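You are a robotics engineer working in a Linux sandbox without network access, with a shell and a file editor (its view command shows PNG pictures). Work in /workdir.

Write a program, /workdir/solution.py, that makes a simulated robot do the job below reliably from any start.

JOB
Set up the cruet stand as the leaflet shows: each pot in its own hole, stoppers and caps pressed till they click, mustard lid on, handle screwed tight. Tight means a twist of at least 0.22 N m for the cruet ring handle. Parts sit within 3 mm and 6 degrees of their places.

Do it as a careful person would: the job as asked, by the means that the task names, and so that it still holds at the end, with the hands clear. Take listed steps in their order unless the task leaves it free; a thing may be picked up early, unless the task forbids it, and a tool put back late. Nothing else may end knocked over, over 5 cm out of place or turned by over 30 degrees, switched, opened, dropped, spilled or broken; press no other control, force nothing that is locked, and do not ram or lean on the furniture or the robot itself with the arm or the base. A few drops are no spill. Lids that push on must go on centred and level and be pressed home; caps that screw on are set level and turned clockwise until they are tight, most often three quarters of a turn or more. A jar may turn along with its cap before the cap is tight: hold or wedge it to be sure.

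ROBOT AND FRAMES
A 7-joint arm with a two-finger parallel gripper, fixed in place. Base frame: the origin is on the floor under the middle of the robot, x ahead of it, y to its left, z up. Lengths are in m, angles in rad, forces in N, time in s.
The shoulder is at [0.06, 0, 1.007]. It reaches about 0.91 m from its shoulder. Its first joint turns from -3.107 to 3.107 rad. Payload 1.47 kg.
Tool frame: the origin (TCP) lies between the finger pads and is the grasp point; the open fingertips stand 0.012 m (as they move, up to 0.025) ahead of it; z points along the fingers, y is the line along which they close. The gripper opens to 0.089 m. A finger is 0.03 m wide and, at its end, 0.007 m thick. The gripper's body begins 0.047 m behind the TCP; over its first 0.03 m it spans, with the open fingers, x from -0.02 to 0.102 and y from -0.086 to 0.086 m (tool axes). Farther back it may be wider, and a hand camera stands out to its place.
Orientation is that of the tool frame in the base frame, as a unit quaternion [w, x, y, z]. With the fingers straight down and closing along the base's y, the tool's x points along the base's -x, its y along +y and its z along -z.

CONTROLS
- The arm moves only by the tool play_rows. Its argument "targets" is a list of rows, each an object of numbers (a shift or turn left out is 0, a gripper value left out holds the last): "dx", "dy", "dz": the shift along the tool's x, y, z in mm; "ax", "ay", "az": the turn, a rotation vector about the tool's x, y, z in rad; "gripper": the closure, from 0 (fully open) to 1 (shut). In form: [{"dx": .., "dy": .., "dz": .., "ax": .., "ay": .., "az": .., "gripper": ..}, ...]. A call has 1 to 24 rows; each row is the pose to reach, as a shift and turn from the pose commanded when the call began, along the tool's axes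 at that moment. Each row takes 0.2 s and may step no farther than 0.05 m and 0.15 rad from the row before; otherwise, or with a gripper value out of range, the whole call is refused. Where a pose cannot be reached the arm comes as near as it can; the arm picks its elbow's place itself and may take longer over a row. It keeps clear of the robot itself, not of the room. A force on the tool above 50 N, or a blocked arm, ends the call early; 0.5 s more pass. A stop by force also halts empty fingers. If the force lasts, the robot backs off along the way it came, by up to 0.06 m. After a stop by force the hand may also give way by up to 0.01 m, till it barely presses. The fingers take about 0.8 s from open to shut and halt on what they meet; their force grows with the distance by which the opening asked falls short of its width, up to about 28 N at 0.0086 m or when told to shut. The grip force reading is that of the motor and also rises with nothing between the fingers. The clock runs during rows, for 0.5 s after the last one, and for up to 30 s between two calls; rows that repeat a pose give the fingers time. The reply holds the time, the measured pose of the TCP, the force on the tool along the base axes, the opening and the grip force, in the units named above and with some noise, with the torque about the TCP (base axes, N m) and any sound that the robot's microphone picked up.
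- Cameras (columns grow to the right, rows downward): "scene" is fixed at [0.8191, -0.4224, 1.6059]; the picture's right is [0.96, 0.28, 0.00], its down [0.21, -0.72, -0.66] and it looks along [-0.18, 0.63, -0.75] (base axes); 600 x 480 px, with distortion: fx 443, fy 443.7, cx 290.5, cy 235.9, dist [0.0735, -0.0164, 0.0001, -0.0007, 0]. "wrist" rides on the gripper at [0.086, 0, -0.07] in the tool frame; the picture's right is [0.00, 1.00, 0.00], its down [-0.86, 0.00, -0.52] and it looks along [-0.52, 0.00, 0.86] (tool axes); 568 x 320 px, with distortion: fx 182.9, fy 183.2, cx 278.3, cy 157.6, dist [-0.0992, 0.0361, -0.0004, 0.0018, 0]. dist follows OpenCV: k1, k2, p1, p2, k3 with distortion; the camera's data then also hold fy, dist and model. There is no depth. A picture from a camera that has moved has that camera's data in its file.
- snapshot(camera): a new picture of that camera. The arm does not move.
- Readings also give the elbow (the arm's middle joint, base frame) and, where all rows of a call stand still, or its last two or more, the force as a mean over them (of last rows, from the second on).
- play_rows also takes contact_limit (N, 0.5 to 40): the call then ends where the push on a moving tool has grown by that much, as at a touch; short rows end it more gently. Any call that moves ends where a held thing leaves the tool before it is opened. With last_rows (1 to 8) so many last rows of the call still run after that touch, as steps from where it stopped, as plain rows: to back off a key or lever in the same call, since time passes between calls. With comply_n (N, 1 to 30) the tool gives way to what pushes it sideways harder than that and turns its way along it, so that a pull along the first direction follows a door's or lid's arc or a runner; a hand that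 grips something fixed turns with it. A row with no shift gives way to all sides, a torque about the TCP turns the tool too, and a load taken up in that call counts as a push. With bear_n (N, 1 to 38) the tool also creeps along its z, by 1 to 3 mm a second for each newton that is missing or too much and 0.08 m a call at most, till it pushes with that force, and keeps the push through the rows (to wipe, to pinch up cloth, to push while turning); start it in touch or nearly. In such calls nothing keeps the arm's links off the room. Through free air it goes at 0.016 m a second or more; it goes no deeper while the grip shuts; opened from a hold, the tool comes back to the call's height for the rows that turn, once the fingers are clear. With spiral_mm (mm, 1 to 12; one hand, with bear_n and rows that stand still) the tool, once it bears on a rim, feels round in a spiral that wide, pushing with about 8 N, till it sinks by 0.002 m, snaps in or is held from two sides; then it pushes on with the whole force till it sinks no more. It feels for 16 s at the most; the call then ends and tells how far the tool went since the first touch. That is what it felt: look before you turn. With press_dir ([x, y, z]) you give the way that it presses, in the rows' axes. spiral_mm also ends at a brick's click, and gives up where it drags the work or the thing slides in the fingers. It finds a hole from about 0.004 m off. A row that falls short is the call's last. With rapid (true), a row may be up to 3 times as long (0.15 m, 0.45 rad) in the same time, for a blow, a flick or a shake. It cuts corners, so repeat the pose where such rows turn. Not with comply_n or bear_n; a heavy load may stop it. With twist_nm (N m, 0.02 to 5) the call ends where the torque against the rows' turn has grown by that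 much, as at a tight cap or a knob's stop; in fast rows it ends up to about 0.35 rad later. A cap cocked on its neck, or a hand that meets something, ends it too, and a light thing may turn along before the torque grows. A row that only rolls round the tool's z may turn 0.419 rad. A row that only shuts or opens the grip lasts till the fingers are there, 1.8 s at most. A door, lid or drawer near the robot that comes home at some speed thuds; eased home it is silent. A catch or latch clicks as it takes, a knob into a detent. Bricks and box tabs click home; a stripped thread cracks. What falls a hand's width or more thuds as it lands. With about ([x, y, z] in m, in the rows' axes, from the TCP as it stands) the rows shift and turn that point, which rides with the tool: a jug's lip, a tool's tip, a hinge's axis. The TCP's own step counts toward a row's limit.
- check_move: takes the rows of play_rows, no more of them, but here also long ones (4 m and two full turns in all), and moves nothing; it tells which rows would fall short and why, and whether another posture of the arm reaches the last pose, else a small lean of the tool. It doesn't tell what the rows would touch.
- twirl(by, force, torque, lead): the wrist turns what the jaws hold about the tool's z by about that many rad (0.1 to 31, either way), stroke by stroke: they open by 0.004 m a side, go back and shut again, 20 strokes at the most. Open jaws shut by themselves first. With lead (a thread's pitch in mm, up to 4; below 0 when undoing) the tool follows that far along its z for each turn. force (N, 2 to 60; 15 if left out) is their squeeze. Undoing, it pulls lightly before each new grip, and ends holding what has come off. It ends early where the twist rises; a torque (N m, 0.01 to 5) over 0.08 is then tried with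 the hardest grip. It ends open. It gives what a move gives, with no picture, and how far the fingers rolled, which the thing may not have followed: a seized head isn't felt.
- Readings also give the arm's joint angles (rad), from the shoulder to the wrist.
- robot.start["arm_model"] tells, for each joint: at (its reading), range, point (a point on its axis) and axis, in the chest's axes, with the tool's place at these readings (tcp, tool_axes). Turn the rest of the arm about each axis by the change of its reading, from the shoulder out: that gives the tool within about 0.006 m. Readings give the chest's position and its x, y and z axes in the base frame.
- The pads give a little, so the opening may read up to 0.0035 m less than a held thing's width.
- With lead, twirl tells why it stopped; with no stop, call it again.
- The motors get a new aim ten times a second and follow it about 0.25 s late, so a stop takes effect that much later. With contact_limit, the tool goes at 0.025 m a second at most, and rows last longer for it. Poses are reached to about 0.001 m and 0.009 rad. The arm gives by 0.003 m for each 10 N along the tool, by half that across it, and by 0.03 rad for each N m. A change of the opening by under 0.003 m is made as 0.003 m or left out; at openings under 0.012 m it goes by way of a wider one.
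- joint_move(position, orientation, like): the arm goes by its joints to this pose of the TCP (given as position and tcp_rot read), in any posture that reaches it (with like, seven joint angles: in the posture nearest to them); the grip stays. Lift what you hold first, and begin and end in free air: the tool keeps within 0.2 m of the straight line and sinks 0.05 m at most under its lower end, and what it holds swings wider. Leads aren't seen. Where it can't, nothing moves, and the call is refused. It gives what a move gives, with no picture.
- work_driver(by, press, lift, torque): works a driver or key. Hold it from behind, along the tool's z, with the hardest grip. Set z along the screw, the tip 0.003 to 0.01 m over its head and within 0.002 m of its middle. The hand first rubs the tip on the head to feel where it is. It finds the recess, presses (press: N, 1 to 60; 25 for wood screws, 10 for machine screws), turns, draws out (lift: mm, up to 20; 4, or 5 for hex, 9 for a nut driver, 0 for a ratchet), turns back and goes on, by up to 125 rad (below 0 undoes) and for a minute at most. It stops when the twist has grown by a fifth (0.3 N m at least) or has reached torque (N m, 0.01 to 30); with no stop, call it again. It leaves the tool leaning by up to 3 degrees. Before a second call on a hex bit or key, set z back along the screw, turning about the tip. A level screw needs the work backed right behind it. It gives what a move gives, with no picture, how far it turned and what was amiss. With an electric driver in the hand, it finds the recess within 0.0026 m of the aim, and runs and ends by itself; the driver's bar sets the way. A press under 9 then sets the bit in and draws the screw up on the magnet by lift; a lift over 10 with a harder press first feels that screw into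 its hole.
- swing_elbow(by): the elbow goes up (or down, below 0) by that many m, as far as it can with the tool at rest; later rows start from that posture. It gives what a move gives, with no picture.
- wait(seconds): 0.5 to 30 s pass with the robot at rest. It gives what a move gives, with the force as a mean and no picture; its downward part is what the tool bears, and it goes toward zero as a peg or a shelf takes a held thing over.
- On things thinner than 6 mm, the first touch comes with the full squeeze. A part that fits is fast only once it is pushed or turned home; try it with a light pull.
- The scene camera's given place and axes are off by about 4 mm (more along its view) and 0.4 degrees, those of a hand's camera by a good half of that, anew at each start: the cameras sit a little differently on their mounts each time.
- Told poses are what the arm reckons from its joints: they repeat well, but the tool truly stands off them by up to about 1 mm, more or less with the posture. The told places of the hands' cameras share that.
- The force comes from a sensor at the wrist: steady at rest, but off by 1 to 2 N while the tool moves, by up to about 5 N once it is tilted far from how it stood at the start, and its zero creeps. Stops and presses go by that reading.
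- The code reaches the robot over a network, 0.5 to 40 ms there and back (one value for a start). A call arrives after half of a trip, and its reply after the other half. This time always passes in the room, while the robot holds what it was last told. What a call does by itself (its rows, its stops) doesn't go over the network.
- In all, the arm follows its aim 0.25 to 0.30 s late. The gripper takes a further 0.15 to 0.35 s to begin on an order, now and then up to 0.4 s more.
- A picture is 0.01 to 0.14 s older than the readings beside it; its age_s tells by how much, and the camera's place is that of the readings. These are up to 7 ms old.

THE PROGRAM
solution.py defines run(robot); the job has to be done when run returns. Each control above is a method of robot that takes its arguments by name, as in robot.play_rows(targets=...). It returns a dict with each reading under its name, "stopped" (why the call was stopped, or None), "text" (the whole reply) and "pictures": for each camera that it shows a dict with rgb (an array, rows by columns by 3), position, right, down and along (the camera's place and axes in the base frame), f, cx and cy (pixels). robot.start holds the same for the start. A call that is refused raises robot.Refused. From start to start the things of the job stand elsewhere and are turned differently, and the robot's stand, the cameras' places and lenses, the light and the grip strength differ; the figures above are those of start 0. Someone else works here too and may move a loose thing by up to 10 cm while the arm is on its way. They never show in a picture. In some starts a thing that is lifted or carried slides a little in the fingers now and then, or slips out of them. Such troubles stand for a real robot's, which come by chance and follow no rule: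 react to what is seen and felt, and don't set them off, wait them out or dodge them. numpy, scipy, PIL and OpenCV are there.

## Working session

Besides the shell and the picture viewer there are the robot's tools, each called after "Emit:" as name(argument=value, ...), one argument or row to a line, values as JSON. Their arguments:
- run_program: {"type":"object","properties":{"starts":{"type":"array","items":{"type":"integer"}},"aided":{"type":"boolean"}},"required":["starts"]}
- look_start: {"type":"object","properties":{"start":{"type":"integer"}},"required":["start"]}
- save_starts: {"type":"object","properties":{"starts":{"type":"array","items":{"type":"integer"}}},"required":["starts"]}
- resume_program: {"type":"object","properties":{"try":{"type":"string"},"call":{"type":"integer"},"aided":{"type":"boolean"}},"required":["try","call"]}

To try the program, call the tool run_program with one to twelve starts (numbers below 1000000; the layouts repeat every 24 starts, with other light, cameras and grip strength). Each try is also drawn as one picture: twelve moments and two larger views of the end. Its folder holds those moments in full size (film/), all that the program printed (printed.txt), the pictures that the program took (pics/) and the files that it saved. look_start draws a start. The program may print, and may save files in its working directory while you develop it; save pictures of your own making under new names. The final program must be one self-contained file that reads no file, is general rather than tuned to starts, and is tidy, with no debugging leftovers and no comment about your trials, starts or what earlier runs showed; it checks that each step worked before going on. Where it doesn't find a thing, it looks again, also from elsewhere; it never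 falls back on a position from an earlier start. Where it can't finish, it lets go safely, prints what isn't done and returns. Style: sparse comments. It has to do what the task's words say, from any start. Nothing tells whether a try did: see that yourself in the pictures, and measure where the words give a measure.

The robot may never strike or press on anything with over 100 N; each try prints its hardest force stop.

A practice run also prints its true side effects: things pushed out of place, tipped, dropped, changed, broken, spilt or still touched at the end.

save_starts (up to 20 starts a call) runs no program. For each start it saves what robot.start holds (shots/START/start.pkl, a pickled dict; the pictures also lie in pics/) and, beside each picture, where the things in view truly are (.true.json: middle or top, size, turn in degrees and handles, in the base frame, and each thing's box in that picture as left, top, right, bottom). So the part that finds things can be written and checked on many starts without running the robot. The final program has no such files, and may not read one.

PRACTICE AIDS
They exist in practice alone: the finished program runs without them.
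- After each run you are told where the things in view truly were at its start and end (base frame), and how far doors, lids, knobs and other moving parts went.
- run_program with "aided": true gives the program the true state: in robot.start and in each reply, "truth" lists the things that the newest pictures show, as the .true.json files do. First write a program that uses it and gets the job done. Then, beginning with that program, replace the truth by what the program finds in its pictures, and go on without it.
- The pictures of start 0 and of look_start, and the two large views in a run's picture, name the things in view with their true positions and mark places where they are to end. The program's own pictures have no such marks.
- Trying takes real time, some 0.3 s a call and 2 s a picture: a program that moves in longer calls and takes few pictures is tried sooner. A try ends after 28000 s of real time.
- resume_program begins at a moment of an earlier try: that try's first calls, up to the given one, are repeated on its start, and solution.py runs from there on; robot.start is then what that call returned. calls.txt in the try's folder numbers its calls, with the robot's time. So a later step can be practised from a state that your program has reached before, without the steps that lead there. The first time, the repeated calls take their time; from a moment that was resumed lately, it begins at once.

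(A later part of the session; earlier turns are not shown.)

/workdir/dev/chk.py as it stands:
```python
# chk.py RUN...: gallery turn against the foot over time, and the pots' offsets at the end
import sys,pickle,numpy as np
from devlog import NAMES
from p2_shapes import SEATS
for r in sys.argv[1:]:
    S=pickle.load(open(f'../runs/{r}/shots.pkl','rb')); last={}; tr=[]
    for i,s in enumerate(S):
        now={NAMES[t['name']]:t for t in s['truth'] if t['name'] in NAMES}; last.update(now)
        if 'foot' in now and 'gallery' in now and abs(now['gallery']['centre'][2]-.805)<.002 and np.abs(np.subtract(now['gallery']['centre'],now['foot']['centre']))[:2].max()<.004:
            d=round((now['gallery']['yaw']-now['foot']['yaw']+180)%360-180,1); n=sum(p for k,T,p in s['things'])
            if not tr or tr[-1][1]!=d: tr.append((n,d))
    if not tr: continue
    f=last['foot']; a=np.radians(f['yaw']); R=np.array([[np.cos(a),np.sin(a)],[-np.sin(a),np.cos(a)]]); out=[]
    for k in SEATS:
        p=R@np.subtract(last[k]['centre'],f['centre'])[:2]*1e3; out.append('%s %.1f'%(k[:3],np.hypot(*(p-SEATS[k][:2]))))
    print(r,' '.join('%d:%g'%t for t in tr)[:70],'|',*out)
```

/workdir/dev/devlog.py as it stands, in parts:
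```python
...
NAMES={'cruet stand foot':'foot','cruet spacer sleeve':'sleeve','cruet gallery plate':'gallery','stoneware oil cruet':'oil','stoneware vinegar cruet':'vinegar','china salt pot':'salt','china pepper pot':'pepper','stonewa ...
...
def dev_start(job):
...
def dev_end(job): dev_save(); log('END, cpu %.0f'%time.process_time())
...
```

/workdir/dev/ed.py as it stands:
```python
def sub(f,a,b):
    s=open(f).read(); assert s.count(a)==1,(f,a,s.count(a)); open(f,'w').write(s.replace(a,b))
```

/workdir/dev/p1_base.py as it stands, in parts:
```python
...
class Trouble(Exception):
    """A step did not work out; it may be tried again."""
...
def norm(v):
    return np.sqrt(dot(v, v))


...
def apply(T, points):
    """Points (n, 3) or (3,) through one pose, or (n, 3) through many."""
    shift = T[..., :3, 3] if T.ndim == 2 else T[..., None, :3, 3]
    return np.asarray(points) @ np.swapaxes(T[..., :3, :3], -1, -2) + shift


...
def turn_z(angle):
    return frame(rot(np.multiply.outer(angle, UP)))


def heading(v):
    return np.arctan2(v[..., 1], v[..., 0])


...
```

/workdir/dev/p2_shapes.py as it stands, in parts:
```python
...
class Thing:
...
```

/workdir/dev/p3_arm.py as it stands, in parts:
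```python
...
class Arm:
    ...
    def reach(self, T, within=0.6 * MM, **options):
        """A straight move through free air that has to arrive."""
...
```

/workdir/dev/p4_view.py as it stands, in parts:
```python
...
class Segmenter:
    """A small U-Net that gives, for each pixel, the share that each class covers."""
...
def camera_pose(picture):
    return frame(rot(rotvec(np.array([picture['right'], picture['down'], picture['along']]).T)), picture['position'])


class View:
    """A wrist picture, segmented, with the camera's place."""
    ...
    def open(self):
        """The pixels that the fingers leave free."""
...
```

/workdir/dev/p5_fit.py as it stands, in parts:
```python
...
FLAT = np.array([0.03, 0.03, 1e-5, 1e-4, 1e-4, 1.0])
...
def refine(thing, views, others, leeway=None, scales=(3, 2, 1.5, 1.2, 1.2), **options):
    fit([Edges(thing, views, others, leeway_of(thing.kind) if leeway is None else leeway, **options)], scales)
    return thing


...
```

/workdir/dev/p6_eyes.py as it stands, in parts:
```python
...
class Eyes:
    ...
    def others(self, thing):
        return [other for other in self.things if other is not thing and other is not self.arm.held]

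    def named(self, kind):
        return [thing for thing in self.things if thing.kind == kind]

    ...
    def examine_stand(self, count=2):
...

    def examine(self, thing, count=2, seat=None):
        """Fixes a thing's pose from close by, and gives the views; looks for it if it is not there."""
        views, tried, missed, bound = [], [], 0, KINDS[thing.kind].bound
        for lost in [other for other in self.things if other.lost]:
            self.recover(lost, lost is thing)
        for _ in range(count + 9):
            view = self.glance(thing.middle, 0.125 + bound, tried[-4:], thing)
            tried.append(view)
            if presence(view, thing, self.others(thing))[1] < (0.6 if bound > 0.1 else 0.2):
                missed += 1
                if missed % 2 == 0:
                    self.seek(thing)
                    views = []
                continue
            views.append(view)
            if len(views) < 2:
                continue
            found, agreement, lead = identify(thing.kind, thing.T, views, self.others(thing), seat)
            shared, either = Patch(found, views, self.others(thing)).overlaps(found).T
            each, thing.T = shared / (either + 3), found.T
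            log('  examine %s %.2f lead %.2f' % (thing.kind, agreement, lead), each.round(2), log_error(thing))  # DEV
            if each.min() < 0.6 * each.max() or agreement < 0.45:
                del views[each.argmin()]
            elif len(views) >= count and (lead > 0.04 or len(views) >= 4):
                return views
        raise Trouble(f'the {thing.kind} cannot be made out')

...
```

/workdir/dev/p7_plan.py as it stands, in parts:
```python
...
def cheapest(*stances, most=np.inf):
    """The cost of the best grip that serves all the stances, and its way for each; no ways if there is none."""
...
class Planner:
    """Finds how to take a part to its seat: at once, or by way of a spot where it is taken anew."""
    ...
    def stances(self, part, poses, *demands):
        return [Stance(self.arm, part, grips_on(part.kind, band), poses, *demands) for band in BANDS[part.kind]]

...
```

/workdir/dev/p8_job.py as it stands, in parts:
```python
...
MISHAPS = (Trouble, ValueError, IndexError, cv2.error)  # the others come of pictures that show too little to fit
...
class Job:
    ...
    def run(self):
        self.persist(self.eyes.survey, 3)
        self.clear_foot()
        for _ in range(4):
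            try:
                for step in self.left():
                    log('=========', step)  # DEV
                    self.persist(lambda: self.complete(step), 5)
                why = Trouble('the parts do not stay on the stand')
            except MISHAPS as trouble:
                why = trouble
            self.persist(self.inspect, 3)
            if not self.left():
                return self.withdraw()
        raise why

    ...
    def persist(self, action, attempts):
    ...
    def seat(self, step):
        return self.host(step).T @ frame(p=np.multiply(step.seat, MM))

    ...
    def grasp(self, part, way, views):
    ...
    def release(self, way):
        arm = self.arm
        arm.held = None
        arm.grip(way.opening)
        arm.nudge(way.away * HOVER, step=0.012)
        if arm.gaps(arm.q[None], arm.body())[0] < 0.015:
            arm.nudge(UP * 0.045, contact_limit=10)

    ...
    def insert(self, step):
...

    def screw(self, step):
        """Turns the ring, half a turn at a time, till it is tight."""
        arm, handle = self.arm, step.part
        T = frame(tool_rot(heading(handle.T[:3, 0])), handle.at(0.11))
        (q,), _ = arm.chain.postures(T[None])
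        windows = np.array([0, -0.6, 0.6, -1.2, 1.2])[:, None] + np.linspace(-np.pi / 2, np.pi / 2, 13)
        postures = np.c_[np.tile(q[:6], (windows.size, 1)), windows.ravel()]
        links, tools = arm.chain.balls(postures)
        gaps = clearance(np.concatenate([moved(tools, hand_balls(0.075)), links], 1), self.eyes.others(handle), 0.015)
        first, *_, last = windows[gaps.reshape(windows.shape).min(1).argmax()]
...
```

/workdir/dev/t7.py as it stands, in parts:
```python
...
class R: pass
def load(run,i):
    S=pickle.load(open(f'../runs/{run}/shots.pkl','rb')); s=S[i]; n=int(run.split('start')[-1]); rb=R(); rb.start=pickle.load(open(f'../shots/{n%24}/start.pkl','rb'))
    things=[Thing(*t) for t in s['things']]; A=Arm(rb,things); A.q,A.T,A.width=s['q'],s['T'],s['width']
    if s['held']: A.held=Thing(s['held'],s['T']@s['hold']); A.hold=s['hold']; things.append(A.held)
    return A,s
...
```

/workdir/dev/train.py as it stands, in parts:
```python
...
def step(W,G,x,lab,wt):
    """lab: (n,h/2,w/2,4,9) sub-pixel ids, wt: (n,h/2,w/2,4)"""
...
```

```bash
cd /workdir/dev; export OPENBLAS_NUM_THREADS=1; cat > t20.py <<'E'
# how well the gallery's turn on the post and the pots' offsets can be measured
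from t7 import *
from devlog import NAMES
net=Segmenter()
for run in sys.argv[1:]:
    S=pickle.load(open(f'../runs/{run}/shots.pkl','rb')); A,s=load(run,len(S)-2)
    tr={NAMES[t['name']]:t for x in S[-8:] for t in x['truth'] if t['name'] in NAMES}
    if len([t for t in A.things if t.placed])<14: continue
    V=[View(x,net(x['rgb'][:ROWS]),x['T'],x['width'],x['mount']) for x in S[-4:-1]]; N={t.kind:t for t in A.things}; oth=lambda t:[o for o in A.things if o is not t]
    out=[]
    for vs in (V,V[:2],V[1:]):
        f,g=[refine(Thing(k,N[k].T),vs,oth(N[k]),FLAT,(5,3,2,1.5,1.2,1.2)) for k in('foot','gallery')]
        out.append('%.1f/%.1f'%(heading((inv(f.T)@g.T)[:3,0])/DEG,(heading(f.T[:3,0])/DEG-tr['foot']['yaw']+180)%360-180))
        if vs is V: f0=f; rel=(inv(f.T)@g.T)[:2,3]/MM
    a=tr['foot']['yaw']*DEG; R=rot(UP*a).T; o2=[]
    for k in SEATS:
        p=refine(Thing(k,N[k].T),V,oth(N[k]),np.array([.003,.003,3e-4,1e-4,1e-4,1]),(5,3,2,1.5,1.2,1.2))
        m=apply(inv(f0.T),p.middle)[:2]/MM-SEATS[k][:2]; t=(R@np.subtract(tr[k]['centre'],tr['foot']['centre']))[:2]/MM-SEATS[k][:2]
        o2.append('%s %.1f,%.1f (%.1f,%.1f)'%(k[:3],*m,*t))
    P=Planner(A); hd=N['handle']; A.things.remove(hd); c,w=cheapest(P.stances(N['gallery'],N['gallery'].T[None],0.01)[0])
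    print(run[-3:],'true',(tr['gallery']['yaw']-tr['foot']['yaw']+180)%360-180,*out,rel.round(1),*o2,'| hub grip %.1f'%c,flush=True)
E
python3 t20.py $(cd ../runs; ls -d 032_*) 029_start338 029_start339 029_start347; tail -1 /tmp/l1.txt /tmp/l2.txt | cut -c1-100
```

```text
385 true 0.0 -0.6/0.5 -0.8/0.6 -0.3/0.1 [ 0.2 -0.3] mus -0.4,-0.2 (-0.7,-0.2) pep -2.0,-1.4 (-0.0,0.4) sal -0.6,-0.5 (-1.1,-0.6) vin 0.3,-1.2 (-1.1,-0.1) oil 0.7,0.6 (0.4,1.0) | hub grip 1.5
386 true 1.0 0.3/0.2 0.2/0.1 0.4/0.1 [ 0.6 -0.6] mus 0.3,-0.0 (1.2,0.1) pep -0.1,-1.0 (0.3,0.1) sal 0.8,-0.7 (1.4,-1.2) vin 1.2,-0.8 (0.8,0.4) oil 0.8,-1.8 (0.2,-1.3) | hub grip 1.5
387 true -1.0 -0.8/0.1 -0.9/0.1 -1.0/0.3 [-0.2 -0.4] mus -2.5,0.3 (-0.9,-1.0) pep 2.4,-3.2 (-0.3,-2.7) sal -1.4,0.8 (-0.3,0.6) vin -0.5,0.2 (-0.7,-0.5) oil 0.8,0.2 (0.4,-0.7) | hub grip 1.4
388 true -1.0 -0.6/-0.1 -0.7/-0.1 -0.6/-0.1 [-0.2 -0.4] mus -0.8,0.6 (-0.2,0.4) pep -1.4,-1.7 (1.0,0.3) sal -1.9,-0.5 (-0.2,-0.5) vin -0.1,-0.6 (0.9,-0.4) oil -0.2,0.4 (-0.1,0.7) | hub grip 1.3
389 true 0.0 -0.6/0.6 -0.6/0.6 -0.6/0.6 [-0.6 -0.8] mus -1.7,-0.4 (-0.0,-0.2) pep -1.1,-1.4 (-0.3,-1.0) sal -1.3,0.7 (-0.6,0.2) vin -1.2,-2.2 (0.2,-1.4) oil -1.1,-0.3 (-0.5,0.1) | hub grip 1.4
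390 true 1.0 1.2/-0.2 1.1/-0.1 1.0/0.2 [-0.  -0.8] mus 1.6,0.1 (0.7,-0.2) pep 5.3,1.9 (0.5,0.6) sal 0.9,-2.7 (0.9,-2.2) vin 0.1,1.1 (-0.7,1.8) oil -0.9,-1.9 (-0.7,-1.0) | hub grip 1.3
391 true -2.0 -1.3/-0.6 -1.3/-0.7 -1.6/-0.3 [-0.1 -0.5] mus 0.1,0.5 (-0.7,-0.2) pep -1.0,0.0 (-0.8,-1.7) sal -1.2,0.8 (-1.0,0.8) vin 1.5,-1.1 (1.7,-1.7) oil 0.5,0.0 (1.0,0.3) | hub grip 1.8
392 true 0.0 0.2/-0.6 -0.2/-0.1 0.1/-0.5 [-1.1 -1. ] mus -1.8,-0.5 (-0.1,-0.4) pep 1.5,0.4 (-0.3,-0.8) sal -0.1,-1.0 (0.3,-0.3) vin -2.5,-0.5 (-0.9,-0.9) oil -1.4,-1.9 (0.1,-1.0) | hub grip 1.5
393 true -3.0 -2.7/0.0 -2.6/-0.1 -2.7/0.0 [-0.7 -0.8] mus -1.9,-0.5 (-1.4,-0.9) pep -4.2,-3.4 (-1.4,-3.2) sal -2.8,2.2 (-2.3,1.8) vin -0.8,-3.9 (-0.2,-3.6) oil -0.1,1.1 (0.7,2.4) | hub grip 1.5
394 true -1.0 -0.5/-0.2 -0.7/0.1 -0.6/-0.2 [-0.4 -1.3] mus -0.4,-1.6 (-0.7,-0.9) pep 0.1,-1.4 (-1.6,-1.9) sal -0.2,0.6 (-0.4,1.1) vin 0.4,-1.9 (-0.2,-2.0) oil 0.5,-0.3 (0.5,0.7) | hub grip 1.5
395 true 0.0 -0.4/-0.1 -0.4/-0.2 -0.4/0.1 [-0.4 -1.2] mus -0.7,-0.6 (-0.1,0.5) pep 0.0,-0.3 (-0.3,-0.6) sal -0.7,-0.1 (-0.7,1.1) vin -1.1,-1.8 (-0.3,-0.4) oil -0.5,-1.3 (-0.4,-0.2) | hub grip 1.5
338 true -2.0 -2.2/0.4 -2.0/0.2 -2.2/0.3 [-0.2 -0.3] mus -1.1,0.4 (-0.1,0.6) pep -2.4,-2.5 (-0.2,-1.3) sal -1.3,2.1 (-0.7,1.2) vin 0.3,-0.9 (0.3,-0.9) oil 1.8,2.4 (0.9,2.2) | hub grip 1.4
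339 true -2.0 -1.7/-0.1 -1.9/-0.1 -1.5/-0.1 [-0.4 -0.8] mus -3.3,0.3 (-2.0,1.0) pep -2.0,-2.5 (-1.7,-2.9) sal -3.1,0.4 (-1.9,1.8) vin -0.3,-2.2 (-0.5,-1.9) oil -0.1,1.1 (-0.1,2.1) | hub grip 1.5
347 true 2.0 1.7/-0.2 1.6/0.2 1.7/-0.5 [ 1.3 -0.4] mus 2.1,1.0 (2.0,1.3) pep 1.1,1.5 (1.0,2.3) sal 3.7,-2.4 (0.8,-1.7) vin 0.0,1.8 (-1.1,3.1) oil 0.7,-1.9 (-1.0,-0.9) | hub grip 1.4tail: option used in invalid context -- 1
```

```bash
cd /workdir/dev; export OPENBLAS_NUM_THREADS=1; python3 - <<'E'
from ed import sub
sub('p8_job.py',"""                    log('=========', step)  # DEV
""","""                    log('=========', step)  # DEV
                    if step.kind == 'handle':
                        with contextlib.suppress(*MISHAPS):
                            self.persist(self.square_gallery, 2)
""")
sub('p8_job.py',"""    def screw(self, step):
""","""    def square_gallery(self):
        \"\"\"Turns the gallery to the middle of its play on the post, which brings the pots over their pads.\"\"\"
        gallery = self.eyes.stand
        for _ in range(3):
            views = self.eyes.examine_stand()
            turn = self.eyes.gallery_turn(views)
            ways = cheapest(self.planner.stances(gallery, gallery.T[None], 0.01)[0])[1]
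            log('  gallery turn %.1f' % (turn / DEG), len(ways))  # DEV
            if abs(turn) < 0.7 * DEG or not ways:
                return
            self.grasp(gallery, ways[0], views)
            square = gallery.T @ turn_z(-turn)
            self.arm.reach(square @ inv(gallery.T) @ self.arm.T, contact_limit=10)
            gallery.T = square
            self.release(ways[0])

    def screw(self, step):
""")
sub('p6_eyes.py',"""    def examine(self, thing, count=2, seat=None):
""","""    def gallery_turn(self, views):
        \"\"\"Fits the foot and the gallery each by itself; gives how far the gallery is turned on the post.\"\"\"
        pair = self.named('foot')[0], self.stand
        foot, gallery = (refine(Thing(thing.kind, thing.T), views, self.others(thing), FLAT, (5, 3, 2, 1.5, 1.2, 1.2)).T
                         for thing in pair)
        turn = heading((inv(foot) @ gallery)[:3, 0])
        if abs(turn) > 5 * DEG or norm((foot - gallery)[:2, 3]) > 4 * MM:
            raise Trouble('the gallery and the foot do not seem to fit together')
        pair[0].T, pair[1].T = foot, gallery
        return turn

    def examine(self, thing, count=2, seat=None):
""")
E
grep -n "square_gallery" -B8 -A4 p8_job.py | head -40; grep -n "= the handle" -A2 ../runs/032_start393/log.txt ../runs/032_start391/log.txt; tail -n1 /tmp/l1.txt | cut -c1-100; grep -c start /tmp/l1.txt /tmp/l2.txt; ls
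```

```text
58-        self.persist(self.eyes.survey, 3)
59-        self.clear_foot()
60-        for _ in range(4):
61-            try:
62-                for step in self.left():
63-                    log('=========', step)  # DEV
64-                    if step.kind == 'handle':
65-                        with contextlib.suppress(*MISHAPS):
66:                            self.persist(self.square_gallery, 2)
67-                    self.persist(lambda: self.complete(step), 5)
68-                why = Trouble('the parts do not stay on the stand')
69-            except MISHAPS as trouble:
70-                why = trouble
--
354-        arm.reach(ways[0].T)
355-        zero, clicks = arm.force, arm.clicks
356-        arm.nudge(-UP * 0.012, step=0.002, contact_limit=4)
357-        step.tight = arm.clicks > clicks or arm.push(36, zero, step.press + 3 * MM) > 30
358-        step.fast = arm.clicks > clicks
359-        arm.ease(zero)
360-        arm.nudge(UP * 0.04)
361-
362:    def square_gallery(self):
363-        """Turns the gallery to the middle of its play on the post, which brings the pots over their pads."""
364-        gallery = self.eyes.stand
365-        for _ in range(3):
366-            views = self.eyes.examine_stand()
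../runs/032_start393/log.txt:783:========= the handle on the gallery
../runs/032_start393/log.txt-784-    . 486 649.6 joint_move {} [0.5308, 0.283, 0.9231] [0.4, 0.3, 0.7] 0.0436
../runs/032_start393/log.txt-785-    . 487 651.0 joint_move {} [0.4884, 0.123, 0.8758] [0.3, 1.2, 0.2] 0.0436
--
../runs/032_start391/log.txt:806:========= the handle on the gallery
../runs/032_start391/log.txt-807-    . 506 717.5 joint_move {} [0.4146, 0.2586, 0.9013] [0.3, 0.3, 1.0] 0.0436
../runs/032_start391/log.txt-808-    . 507 718.4 joint_move {} [0.4148, 0.2585, 0.8709] [0.2, 0.1, 0.8] 0.0436
032_start389 126 [-0.8 -0.5  0.8] [-2.6  2.3 -0.7] med 0.46 y0 -0.2 sd 0.4 salt/90 0.73 cap/17 0.87 
/tmp/l1.txt:6
/tmp/l2.txt:5
__pycache__
brief.sh
build.py
cal0.py
chain.sh
chk.py
devlog.py
e1.py
e2.py
e3.py
e4.py
e5.py
e6.py
e7.py
e8.py
ed.py
geo0.py
kin0.py
label.py
mc.py
mh.py
mine.py
mk1.py
mk2.py
mk3.py
ml.py
mlk.py
mo.py
mont.py
moves.py
mp.py
p1_base.py
p2_shapes.py
p3_arm.py
p4_view.py
p5_fit.py
p6_eyes.py
p7_plan.py
p8_job.py
seated.sh
shp.py
shp2.py
slides.py
sprites.py
stub.txt
t1.py
t10.py
t11.py
t12.py
t13.py
t14.py
t15.py
t16.py
t17.py
t18.py
t19.py
t2.py
t20.py
t3.py
t4.py
t5.py
t6.py
t7.py
t8.py
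t9.py
teach.py
train.py
train_old.py
truth.py
```

```bash
cd /workdir/dev; export OPENBLAS_NUM_THREADS=1; cat > e9.py <<'E'
# practice only: go on with the job from a call of an earlier dev run
from p8_job import *
import devlog
def run(robot,run,call):
    S=pickle.load(open(f'/workdir/runs/{run}/shots.pkl','rb')); s=next(x for x in S if x['call']>call)
    first=pickle.load(open('/workdir/shots/%d/start.pkl'%(int(run.split('start')[-1])%24),'rb'))
    class R:
        Refused=robot.Refused
        start={**first,**robot.start,'pictures':{'wrist':s}}
        def __getattr__(self,n): return getattr(robot,n)
    job=Job(R()); dev_start(job); job.things[:]=[Thing(*t) for t in s['things']]; job.eyes.mount[:]=s['mount']; job.eyes.camera=inv(s['T'])@camera_pose(s)
    for st in job.steps:
        c=[t for t in job.things if t.kind==st.kind and t.placed and norm(t.T[:3,3]-job.seat(st)[:3,3])<.01]
        if c: st.part=c[0]
    job.eyes.survey=lambda:None; job.clear_foot=lambda:None
    try: job.run(); print('done')
    except (devlog.Abort,*MISHAPS) as why: print('stopped',why)
    finally: dev_end(job)
E
cat > ../solution.py <<'E'
import sys
sys.path.insert(0, '/workdir/dev')
import e9
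def run(robot): e9.run(robot,'032_start393',485)
E
sed -n 483,488p ../runs/032_start393/calls.txt | cut -c1-150; sed -n 776,783p ../runs/032_start393/log.txt | cut -c1-150
```

```text
483 644.0 s snapshot
484 647.7 s joint_move
485 647.7 s snapshot
486 649.6 s joint_move
487 651.0 s joint_move
488 651.0 s snapshot
    . 482 643.9 joint_move {} [0.5362, 0.4292, 0.9599] [0.2, 0.3, 0.2] 0.0436
    . 483 picture #110
    . 484 647.7 joint_move {} [0.489, 0.4368, 0.96] [0.3, 0.7, 0.7] 0.0436
    . 485 picture #111
  examine stopper 0.87 lead 0.25 [0.79 0.85] ERR [-0.1 -0.3  0.7] tilt 0/0
  stand gallery 0.94 0.93 shift 0.4 ERR [-1.  -0.1 -0. ] tilt 0/0 yaw 0.6
  off seat [-0.033 -0.061  0.41 ] tilt 0 False True
========= the handle on the gallery
```

Emit:
resume_program(
  try="032_start393",
  call=484,
  aided=true,
)

```text
start 393: the program ran to its end; ended at 910 s after 157 calls; force stops 0; side effects: none; picture: runs/033_start393/film.png
truly, at the start (base frame, m): cruet stand foot middle [0.536, 0.376, 0.789], turned -41.0 degrees; cruet spacer sleeve middle [0.69, 0.031, 0.762], turned 0.0 degrees; cruet gallery plate middle [0.723, 0.173, 0.771], turned -44.0 degrees; stoneware oil cruet middle [0.364, 0.636, 0.805], turned 62.0 degrees; stoneware vinegar cruet middle [0.162, 0.737, 0.763], turned -136.0 degrees; china salt pot middle [0.212, 0.4, 0.78], turned 131.0 degrees; china pepper pot middle [0.294, 0.479, 0.78], turned -168.0 degrees; stoneware mustard pot middle [0.812, 0.049, 0.771], turned -172.0 degrees; mustard pot lid middle [0.409, 0.207, 0.754], turned -110.0 degrees; cruet stopper middle [0.48, 0.538, 0.754], turned 159.0 degrees; cruet stopper middle [0.105, 0.553, 0.762], turned -171.0 degrees; shaker cap middle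 [0.195, 0.464, 0.757], turned -39.0 degrees; shaker cap middle [0.145, 0.491, 0.757], turned -105.0 degrees; cruet ring handle middle [0.486, 0.125, 0.754], turned 42.0 degrees; cruet pot board middle [0.272, 0.534, 0.751], turned -45.0 degrees
truly, at the end (base frame, m): cruet stand foot middle [0.536, 0.376, 0.789], turned -41.0 degrees; cruet gallery plate middle [0.534, 0.375, 0.805], turned -42.0 degrees; stoneware oil cruet middle [0.512, 0.437, 0.819], turned 34.0 degrees; stoneware vinegar cruet middle [0.599, 0.359, 0.819], turned 82.0 degrees; china salt pot middle [0.462, 0.393, 0.794], turned -147.0 degrees; china pepper pot middle [0.56, 0.305, 0.794], turned -70.0 degrees; stoneware mustard pot middle [0.509, 0.347, 0.789], turned -108.0 degrees; mustard pot lid middle [0.508, 0.347, 0.823], turned -37.0 degrees; cruet stopper middle [0.512, 0.437, 0.879], turned -94.0 degrees; cruet stopper middle [0.599, 0.359, 0.879], turned -66.0 degrees; shaker cap middle [0.56, 0.305, 0.827], turned 20.0 degrees; shaker cap middle [0.462, 0.393, 0.827], turned -60.0 degrees; cruet ring handle middle [0.536, 0.376, 0.883], turned 117.0 degrees; cruet gallery board middle [0.682, 0.131, 0.75], turned -44.0 degrees
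done
```

```bash
cd /workdir/dev; export OPENBLAS_NUM_THREADS=1; grep -v "joint_move\|picture" ../runs/033_start393/log.txt | head -60 | cut -c1-190; python3 chk.py 033_start393; python3 - <<'E'
import pickle
S=pickle.load(open('/workdir/runs/033_start393/shots.pkl','rb'))
for i,s in enumerate(S[:14]): print(i,[(t['name'][6:13],t['centre'][:2],t['yaw']) for t in s['truth'] if 'foot' in t['name'] or 'gallery p' in t['name']])
E
```

```text
========= the handle on the gallery
  stand gallery 0.94 0.94 shift 0.3 ERR [-1.2 -0.1 -0. ] tilt 0/0 yaw 0.5
  gallery turn -2.4 1
  grasp lean 10 tilt 10 hold [-8.431 -0.    36.242] opening 35 away [ 0. -0.  1.] j7 -0.2
    . 5 656.2 play_rows {'n': 1, 'to': [0.606]} [0.5097, 0.3854, 0.9451] [0.5, 0.3, 0.6] 0.0348
  confirm 0.93 0.93 shift 0.7
  confirmed ERR [-1.   0.1 -0.2] tilt 0/0 yaw 0.4
    . 9 661.9 play_rows {'n': 1, 'to': [-3.6, -0.2, 23.9, -0.005, 0.002, 0.002]} [0.536, 0.3766, 0.8631] [0.4, 0.5, 0.6] 0.0348
    . 10 664.0 play_rows {'contact_limit': 5, 'n': 7, 'to': [-6.2, 0.0, 33.6, 0.008, -0.001, -0.003]} [0.5361, 0.3762, 0.8286] [0.7, 0.2, 0.6] 0.0348
    . 11 665.0 play_rows {'contact_limit': 5, 'n': 1, 'to': [-0.3, -0.1, 1.6, -0.002, -0.005, 0.005]} [0.536, 0.3764, 0.8276] [0.4, 0.1, 1.0] 0.0348
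    . 12 665.9 play_rows {'contact_limit': 5, 'n': 1, 'to': [-0.2, 0.1, 0.6, -0.004, 0.002, -0.004]} [0.5361, 0.3763, 0.8268] [0.2, -0.1, 0.4] 0.0348
    . 13 666.8 play_rows {'contact_limit': 5, 'n': 1, 'to': [-0.0, -0.0, -0.2, 0.008, -0.001, -0.003]} [0.5358, 0.3766, 0.8268] [0.2, 0.2, 0.5] 0.0348
    . 14 668.1 play_rows {'n': 1, 'to': [1.0]} [0.536, 0.3764, 0.8269] [0.7, 0.2, 0.7] 0.026
    . 15 669.0 play_rows {'contact_limit': 10, 'n': 1, 'to': [-0.0, -0.1, -0.0, 0.007, -0.0, -0.041]} [0.5359, 0.3762, 0.8269] [-0.1, 0.2, 1.0] 0.026
    . 16 669.9 play_rows {'contact_limit': 10, 'n': 1, 'to': [0.2, -0.1, 0.0, 0.001, 0.001, -0.004]} [0.5359, 0.3762, 0.8269] [-0.2, 0.5, 0.7] 0.026
    . 17 671.2 play_rows {'n': 1, 'to': [0.606]} [0.5359, 0.3763, 0.827] [0.2, 0.4, 0.6] 0.0356
    . 18 672.9 play_rows {'n': 5, 'to': [10.3, -0.3, -59.1, 0.0, 0.0, 0.0]} [0.5358, 0.3763, 0.8873] [0.4, 0.5, 0.7] 0.0356
  stand gallery 0.93 0.93 shift 0.3 ERR [-0.2 -0.  -0.2] tilt 0/0 yaw -0.2
  gallery turn 0.1 1
  examine handle 0.81 lead 0.56 [0.79 0.79] ERR [-1.1 -0.3  0.4] tilt 88/89
  off seat [ -49.504 -250.044 -127.905] tilt 88 False False
  plan handle direct 4.1 best 4.1 
  grasp lean -30 tilt 58 hold [13.5   -0.    56.174] opening 32 away [0. 0. 1.] j7 -2.6
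    . 28 690.6 play_rows {'n': 1, 'to': [0.644]} [0.4901, 0.1254, 0.8526] [-0.3, 0.6, 0.6] 0.0316
  confirm 0.84 0.83 shift 0.6
  confirmed ERR [-0.8 -0.6  0.7] tilt 89/89
    . 32 696.7 play_rows {'n': 1, 'to': [-19.9, -0.5, 11.9, -0.015, 0.01, -0.019]} [0.4811, 0.1312, 0.8079] [0.8, 1.4, 1.1] 0.0316
    . 33 698.8 play_rows {'contact_limit': 5, 'n': 7, 'to': [-30.3, -1.1, 17.5, 0.004, -0.001, 0.0]} [0.4808, 0.1295, 0.772] [0.5, 1.0, 0.9] 0.0316
    . 34 699.7 play_rows {'contact_limit': 5, 'n': 1, 'to': [-0.6, 0.0, 1.1, -0.001, 0.003, 0.0]} [0.4802, 0.1295, 0.7708] [0.4, 1.2, 1.0] 0.0316
    . 35 700.6 play_rows {'contact_limit': 5, 'n': 1, 'to': [0.2, 0.5, 0.1, -0.003, 0.004, -0.001]} [0.4803, 0.1305, 0.772] [0.8, 1.2, 0.9] 0.0316
    . 36 701.5 play_rows {'contact_limit': 5, 'n': 1, 'to': [-1.1, -0.3, 0.1, -0.001, -0.005, 0.003]} [0.4805, 0.1295, 0.7706] [0.4, 1.1, 0.6] 0.0316
    . 37 703.0 play_rows {'n': 1, 'to': [1.0]} [0.4803, 0.1296, 0.7705] [0.4, 1.2, 1.1] 0.012
  hold [14.236  0.    56.05 ] lean -30.2
    . 38 704.7 play_rows {'n': 5, 'to': [42.8, -0.5, -25.8, -0.0, -0.0, 0.0]} [0.4795, 0.1298, 0.8202] [0.2, 1.0, -0.7] 0.012
  in hand firm 0.90 [ 0.  -0.1 -0.4] -0.3 slid 0.90 [ 0.3 -0.1 -0.3] 0.1 prior ERR [0.1 0.8 1.2] tilt 89/89
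  insert lean -31 tilt 31 hold [14.554 -0.309 55.488] opening 33 away [-0.3 -0.4  0.9] j7 2.6
  in hand firm 0.80 [ 0.  -0.   0.4] 0.4 slid 0.83 [-1.8 -0.  -2.7] 0.2 prior ERR [-1.  -0.5  0.5] tilt 0/1
  stand gallery 0.93 0.93 shift 1.0 ERR [ 0.3  0.8 -0.2] tilt 0/0 yaw -0.3
    . 44 718.5 play_rows {'contact_limit': 6, 'n': 2, 'to': [17.3, -0.1, 30.6, 0.004, 0.006, -0.0]} [0.5244, 0.3636, 0.8972] [0.1, -0.3, -0.9] 0.012
    . 45 719.4 play_rows {'contact_limit': 6, 'n': 1, 'to': [-0.3, 0.1, -0.5, -0.004, 0.0, 0.004]} [0.5245, 0.3635, 0.898] [-0.1, -0.2, -0.9] 0.012
    . 46 720.4 play_rows {'contact_limit': 6, 'n': 1, 'to': [0.1, 0.3, 0.2, -0.004, 0.0, 0.004]} [0.5247, 0.3637, 0.8979] [0.2, 0.2, -0.6] 0.012
  in hand firm 0.74 [ 0.3 -0.1  0.1] -0.6 slid 0.72 [ 1.8 -0.2  3.1] -0.0 prior ERR [-0.8  0.2  3.4] tilt 1/0
  stand gallery 0.93 0.93 shift 0.2 ERR [ 0.4  0.9 -0.2] tilt 0/0 yaw -0.3
    . 48 721.8 play_rows {'contact_limit': 6, 'n': 1, 'to': [2.4, 0.4, 4.5, 0.0, -0.012, -0.009]} [0.5233, 0.3635, 0.8928] [-0.2, 0.8, -0.5] 0.012
    . 49 722.8 play_rows {'contact_limit': 6, 'n': 1, 'to': [-1.1, -0.5, 0.6, -0.001, -0.0, -0.0]} [0.5253, 0.3643, 0.8927] [0.0, 0.1, -0.5] 0.012
    . 50 723.7 play_rows {'contact_limit': 6, 'n': 1, 'to': [0.5, 0.5, -0.5, -0.002, -0.003, -0.002]} [0.5243, 0.3642, 0.8938] [-0.4, 0.1, -0.5] 0.012
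  hold [13.378 -0.601 52.673] lean -30.9
    . 51 725.0 play_rows {'contact_limit': 5, 'comply_n': 2.5, 'n': 8, 'to': [12.3, -0.1, 20.6, 0.0, -0.0, -0.0]} [0.5244, 0.3637, 0.8909] [-0.1, 0.2, -0.6] 0.012 stopped in row 3: the force
  lowered 5 0 left [-0.085 -0.443 19.048] [ 0.3  0.1 -0.1]
    . 52 727.2 play_rows {'contact_limit': 10, 'comply_n': 2.5, 'n': 8, 'to': [10.7, -0.1, 18.1, -0.0, 0.0, 0.0]} [0.5242, 0.3631, 0.8809] [-0.2, -0.4, 0.5] 0.012 stopped in row 8: the force
  lowered 10 0 left [-0.285 -1.043  9.048] [ 0.2 -0.5  1. ]
    . 53 728.7 play_rows {'n': 1, 'to': [0.628]} [0.5242, 0.3631, 0.881] [0.1, 0.2, 0.8] 0.0331
    . 54 730.4 play_rows {'n': 5, 'to': [-0.5, 0.2, -60.0, -0.0, 0.0, 0.0]} [0.5041, 0.3402, 0.9324] [0.1, 0.5, 0.7] 0.0331
  examine handle 0.74 lead 0.39 [0.77 0.67] ERR [-0.9  0.1 -0.7] tilt 1/0
  stand gallery 0.90 0.90 shift 0.5 ERR [-1.1 -0.4 -0.2] tilt 0/0 yaw -0.3
  off seat [0.588 0.729 5.005] tilt 1 False False
  grasp lean 0 tilt 0 hold [ -0.297  -1.243 109.993] opening 40 away [0. 0. 1.] j7 1.3
    . 64 746.9 play_rows {'n': 1, 'to': [0.55]} [0.535, 0.375, 0.9945] [-0.3, 0.1, 0.7] 0.04
  confirm 0.66 0.71 shift 1.1
  confirmed ERR [-0.6 -0.8 -0.8] tilt 1/0
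033_start393 13:-3 13:0 13:-1 | mus 1.6 pep 2.3 sal 1.0 vin 1.7 oil 0.3
0 [('stand f', [0.536, 0.376], -41.0), ('gallery', [0.535, 0.374], -44.0)]
1 [('stand f', [0.536, 0.376], -41.0), ('gallery', [0.535, 0.374], -44.0)]
2 [('stand f', [0.536, 0.376], -41.0), ('gallery', [0.535, 0.374], -44.0)]
3 [('stand f', [0.536, 0.376], -41.0), ('gallery', [0.534, 0.374], -41.0)]
4 [('stand f', [0.536, 0.376], -41.0), ('gallery', [0.534, 0.374], -41.0)]
5 [('stand f', [0.536, 0.376], -41.0), ('gallery', [0.534, 0.374], -41.0)]
6 [('stand f', [0.536, 0.376], -41.0), ('gallery', [0.534, 0.374], -41.0)]
7 [('stand f', [0.536, 0.376], -41.0), ('gallery', [0.534, 0.374], -41.0)]
8 [('stand f', [0.536, 0.376], -41.0), ('gallery', [0.534, 0.374], -41.0)]
9 [('stand f', [0.536, 0.376], -41.0), ('gallery', [0.534, 0.374], -41.0)]
10 [('stand f', [0.536, 0.376], -41.0), ('gallery', [0.534, 0.374], -41.0)]
11 [('stand f', [0.536, 0.376], -41.0), ('gallery', [0.535, 0.375], -41.0)]
12 [('stand f', [0.536, 0.376], -41.0), ('gallery', [0.535, 0.375], -41.0)]
13 [('stand f', [0.536, 0.376], -41.0), ('gallery', [0.535, 0.375], -41.0)]
```

```bash
cd /workdir/dev; tail -n 3 /tmp/train11.txt; ps aux | grep -E "train|mine|chain|mk3" | grep -v grep; cat /tmp/set.txt | tail -n 3; ls -la ../nets
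```

```text
11000 loss 0.3988 edge 0.3096 2368s
12000 loss 0.3991 edge 0.3097 2547s
13000 loss 0.3977 edge 0.3085 2701s
agent    21191  0.0  0.0   5260   524 ?        SN   12:28   0:00 /bin/bash ./chain.sh
agent    22473  0.0  0.0   5260  2756 ?        S    13:57   0:00 /bin/bash ./chain.sh
total 171392
drwxr-xr-x  2 agent agent      4096 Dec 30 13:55 .
drwxr-xr-x 10 agent agent      4096 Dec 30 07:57 ..
-rw-r--r--  1 agent agent   1603327 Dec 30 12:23 current.pkl
-rw-r--r--  1 agent agent   7576629 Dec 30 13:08 hard.pkl
-rw-r--r--  1 agent agent   2833833 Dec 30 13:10 index.pkl
-rw-r--r--  1 agent agent       432 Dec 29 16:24 n1.log
-rw-r--r--  1 agent agent    757178 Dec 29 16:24 n1.pkl
-rw-r--r--  1 agent agent   1603327 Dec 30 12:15 n10.pkl
-rw-r--r--  1 agent agent   1603327 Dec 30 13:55 n11.pkl
-rw-r--r--  1 agent agent       636 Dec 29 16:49 n2.log
-rw-r--r--  1 agent agent    757178 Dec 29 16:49 n2.pkl
-rw-r--r--  1 agent agent      1709 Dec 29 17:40 n3.log
-rw-r--r--  1 agent agent    757178 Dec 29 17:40 n3.pkl
-rw-r--r--  1 agent agent      1136 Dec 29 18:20 n4.log
-rw-r--r--  1 agent agent    757178 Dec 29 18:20 n4.pkl
-rw-r--r--  1 agent agent      1004 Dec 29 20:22 n5.log
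-rw-r--r--  1 agent agent    757178 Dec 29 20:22 n5.pkl
-rw-r--r--  1 agent agent      2147 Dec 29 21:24 n6.log
-rw-r--r--  1 agent agent    757178 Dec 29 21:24 n6.pkl
-rw-r--r--  1 agent agent      1148 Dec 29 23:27 n7.log
-rw-r--r--  1 agent agent    757178 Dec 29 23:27 n7.pkl
-rw-r--r--  1 agent agent      2579 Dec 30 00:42 n8.log
-rw-r--r--  1 agent agent    757178 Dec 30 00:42 n8.pkl
-rw-r--r--  1 agent agent      2911 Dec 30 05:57 n9.log
-rw-r--r--  1 agent agent   1603327 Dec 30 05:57 n9.pkl
-rw-r--r--  1 agent agent   7346316 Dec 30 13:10 set.pkl
-rw-r--r--  1 agent agent 145214367 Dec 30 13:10 sprites.pkl
```

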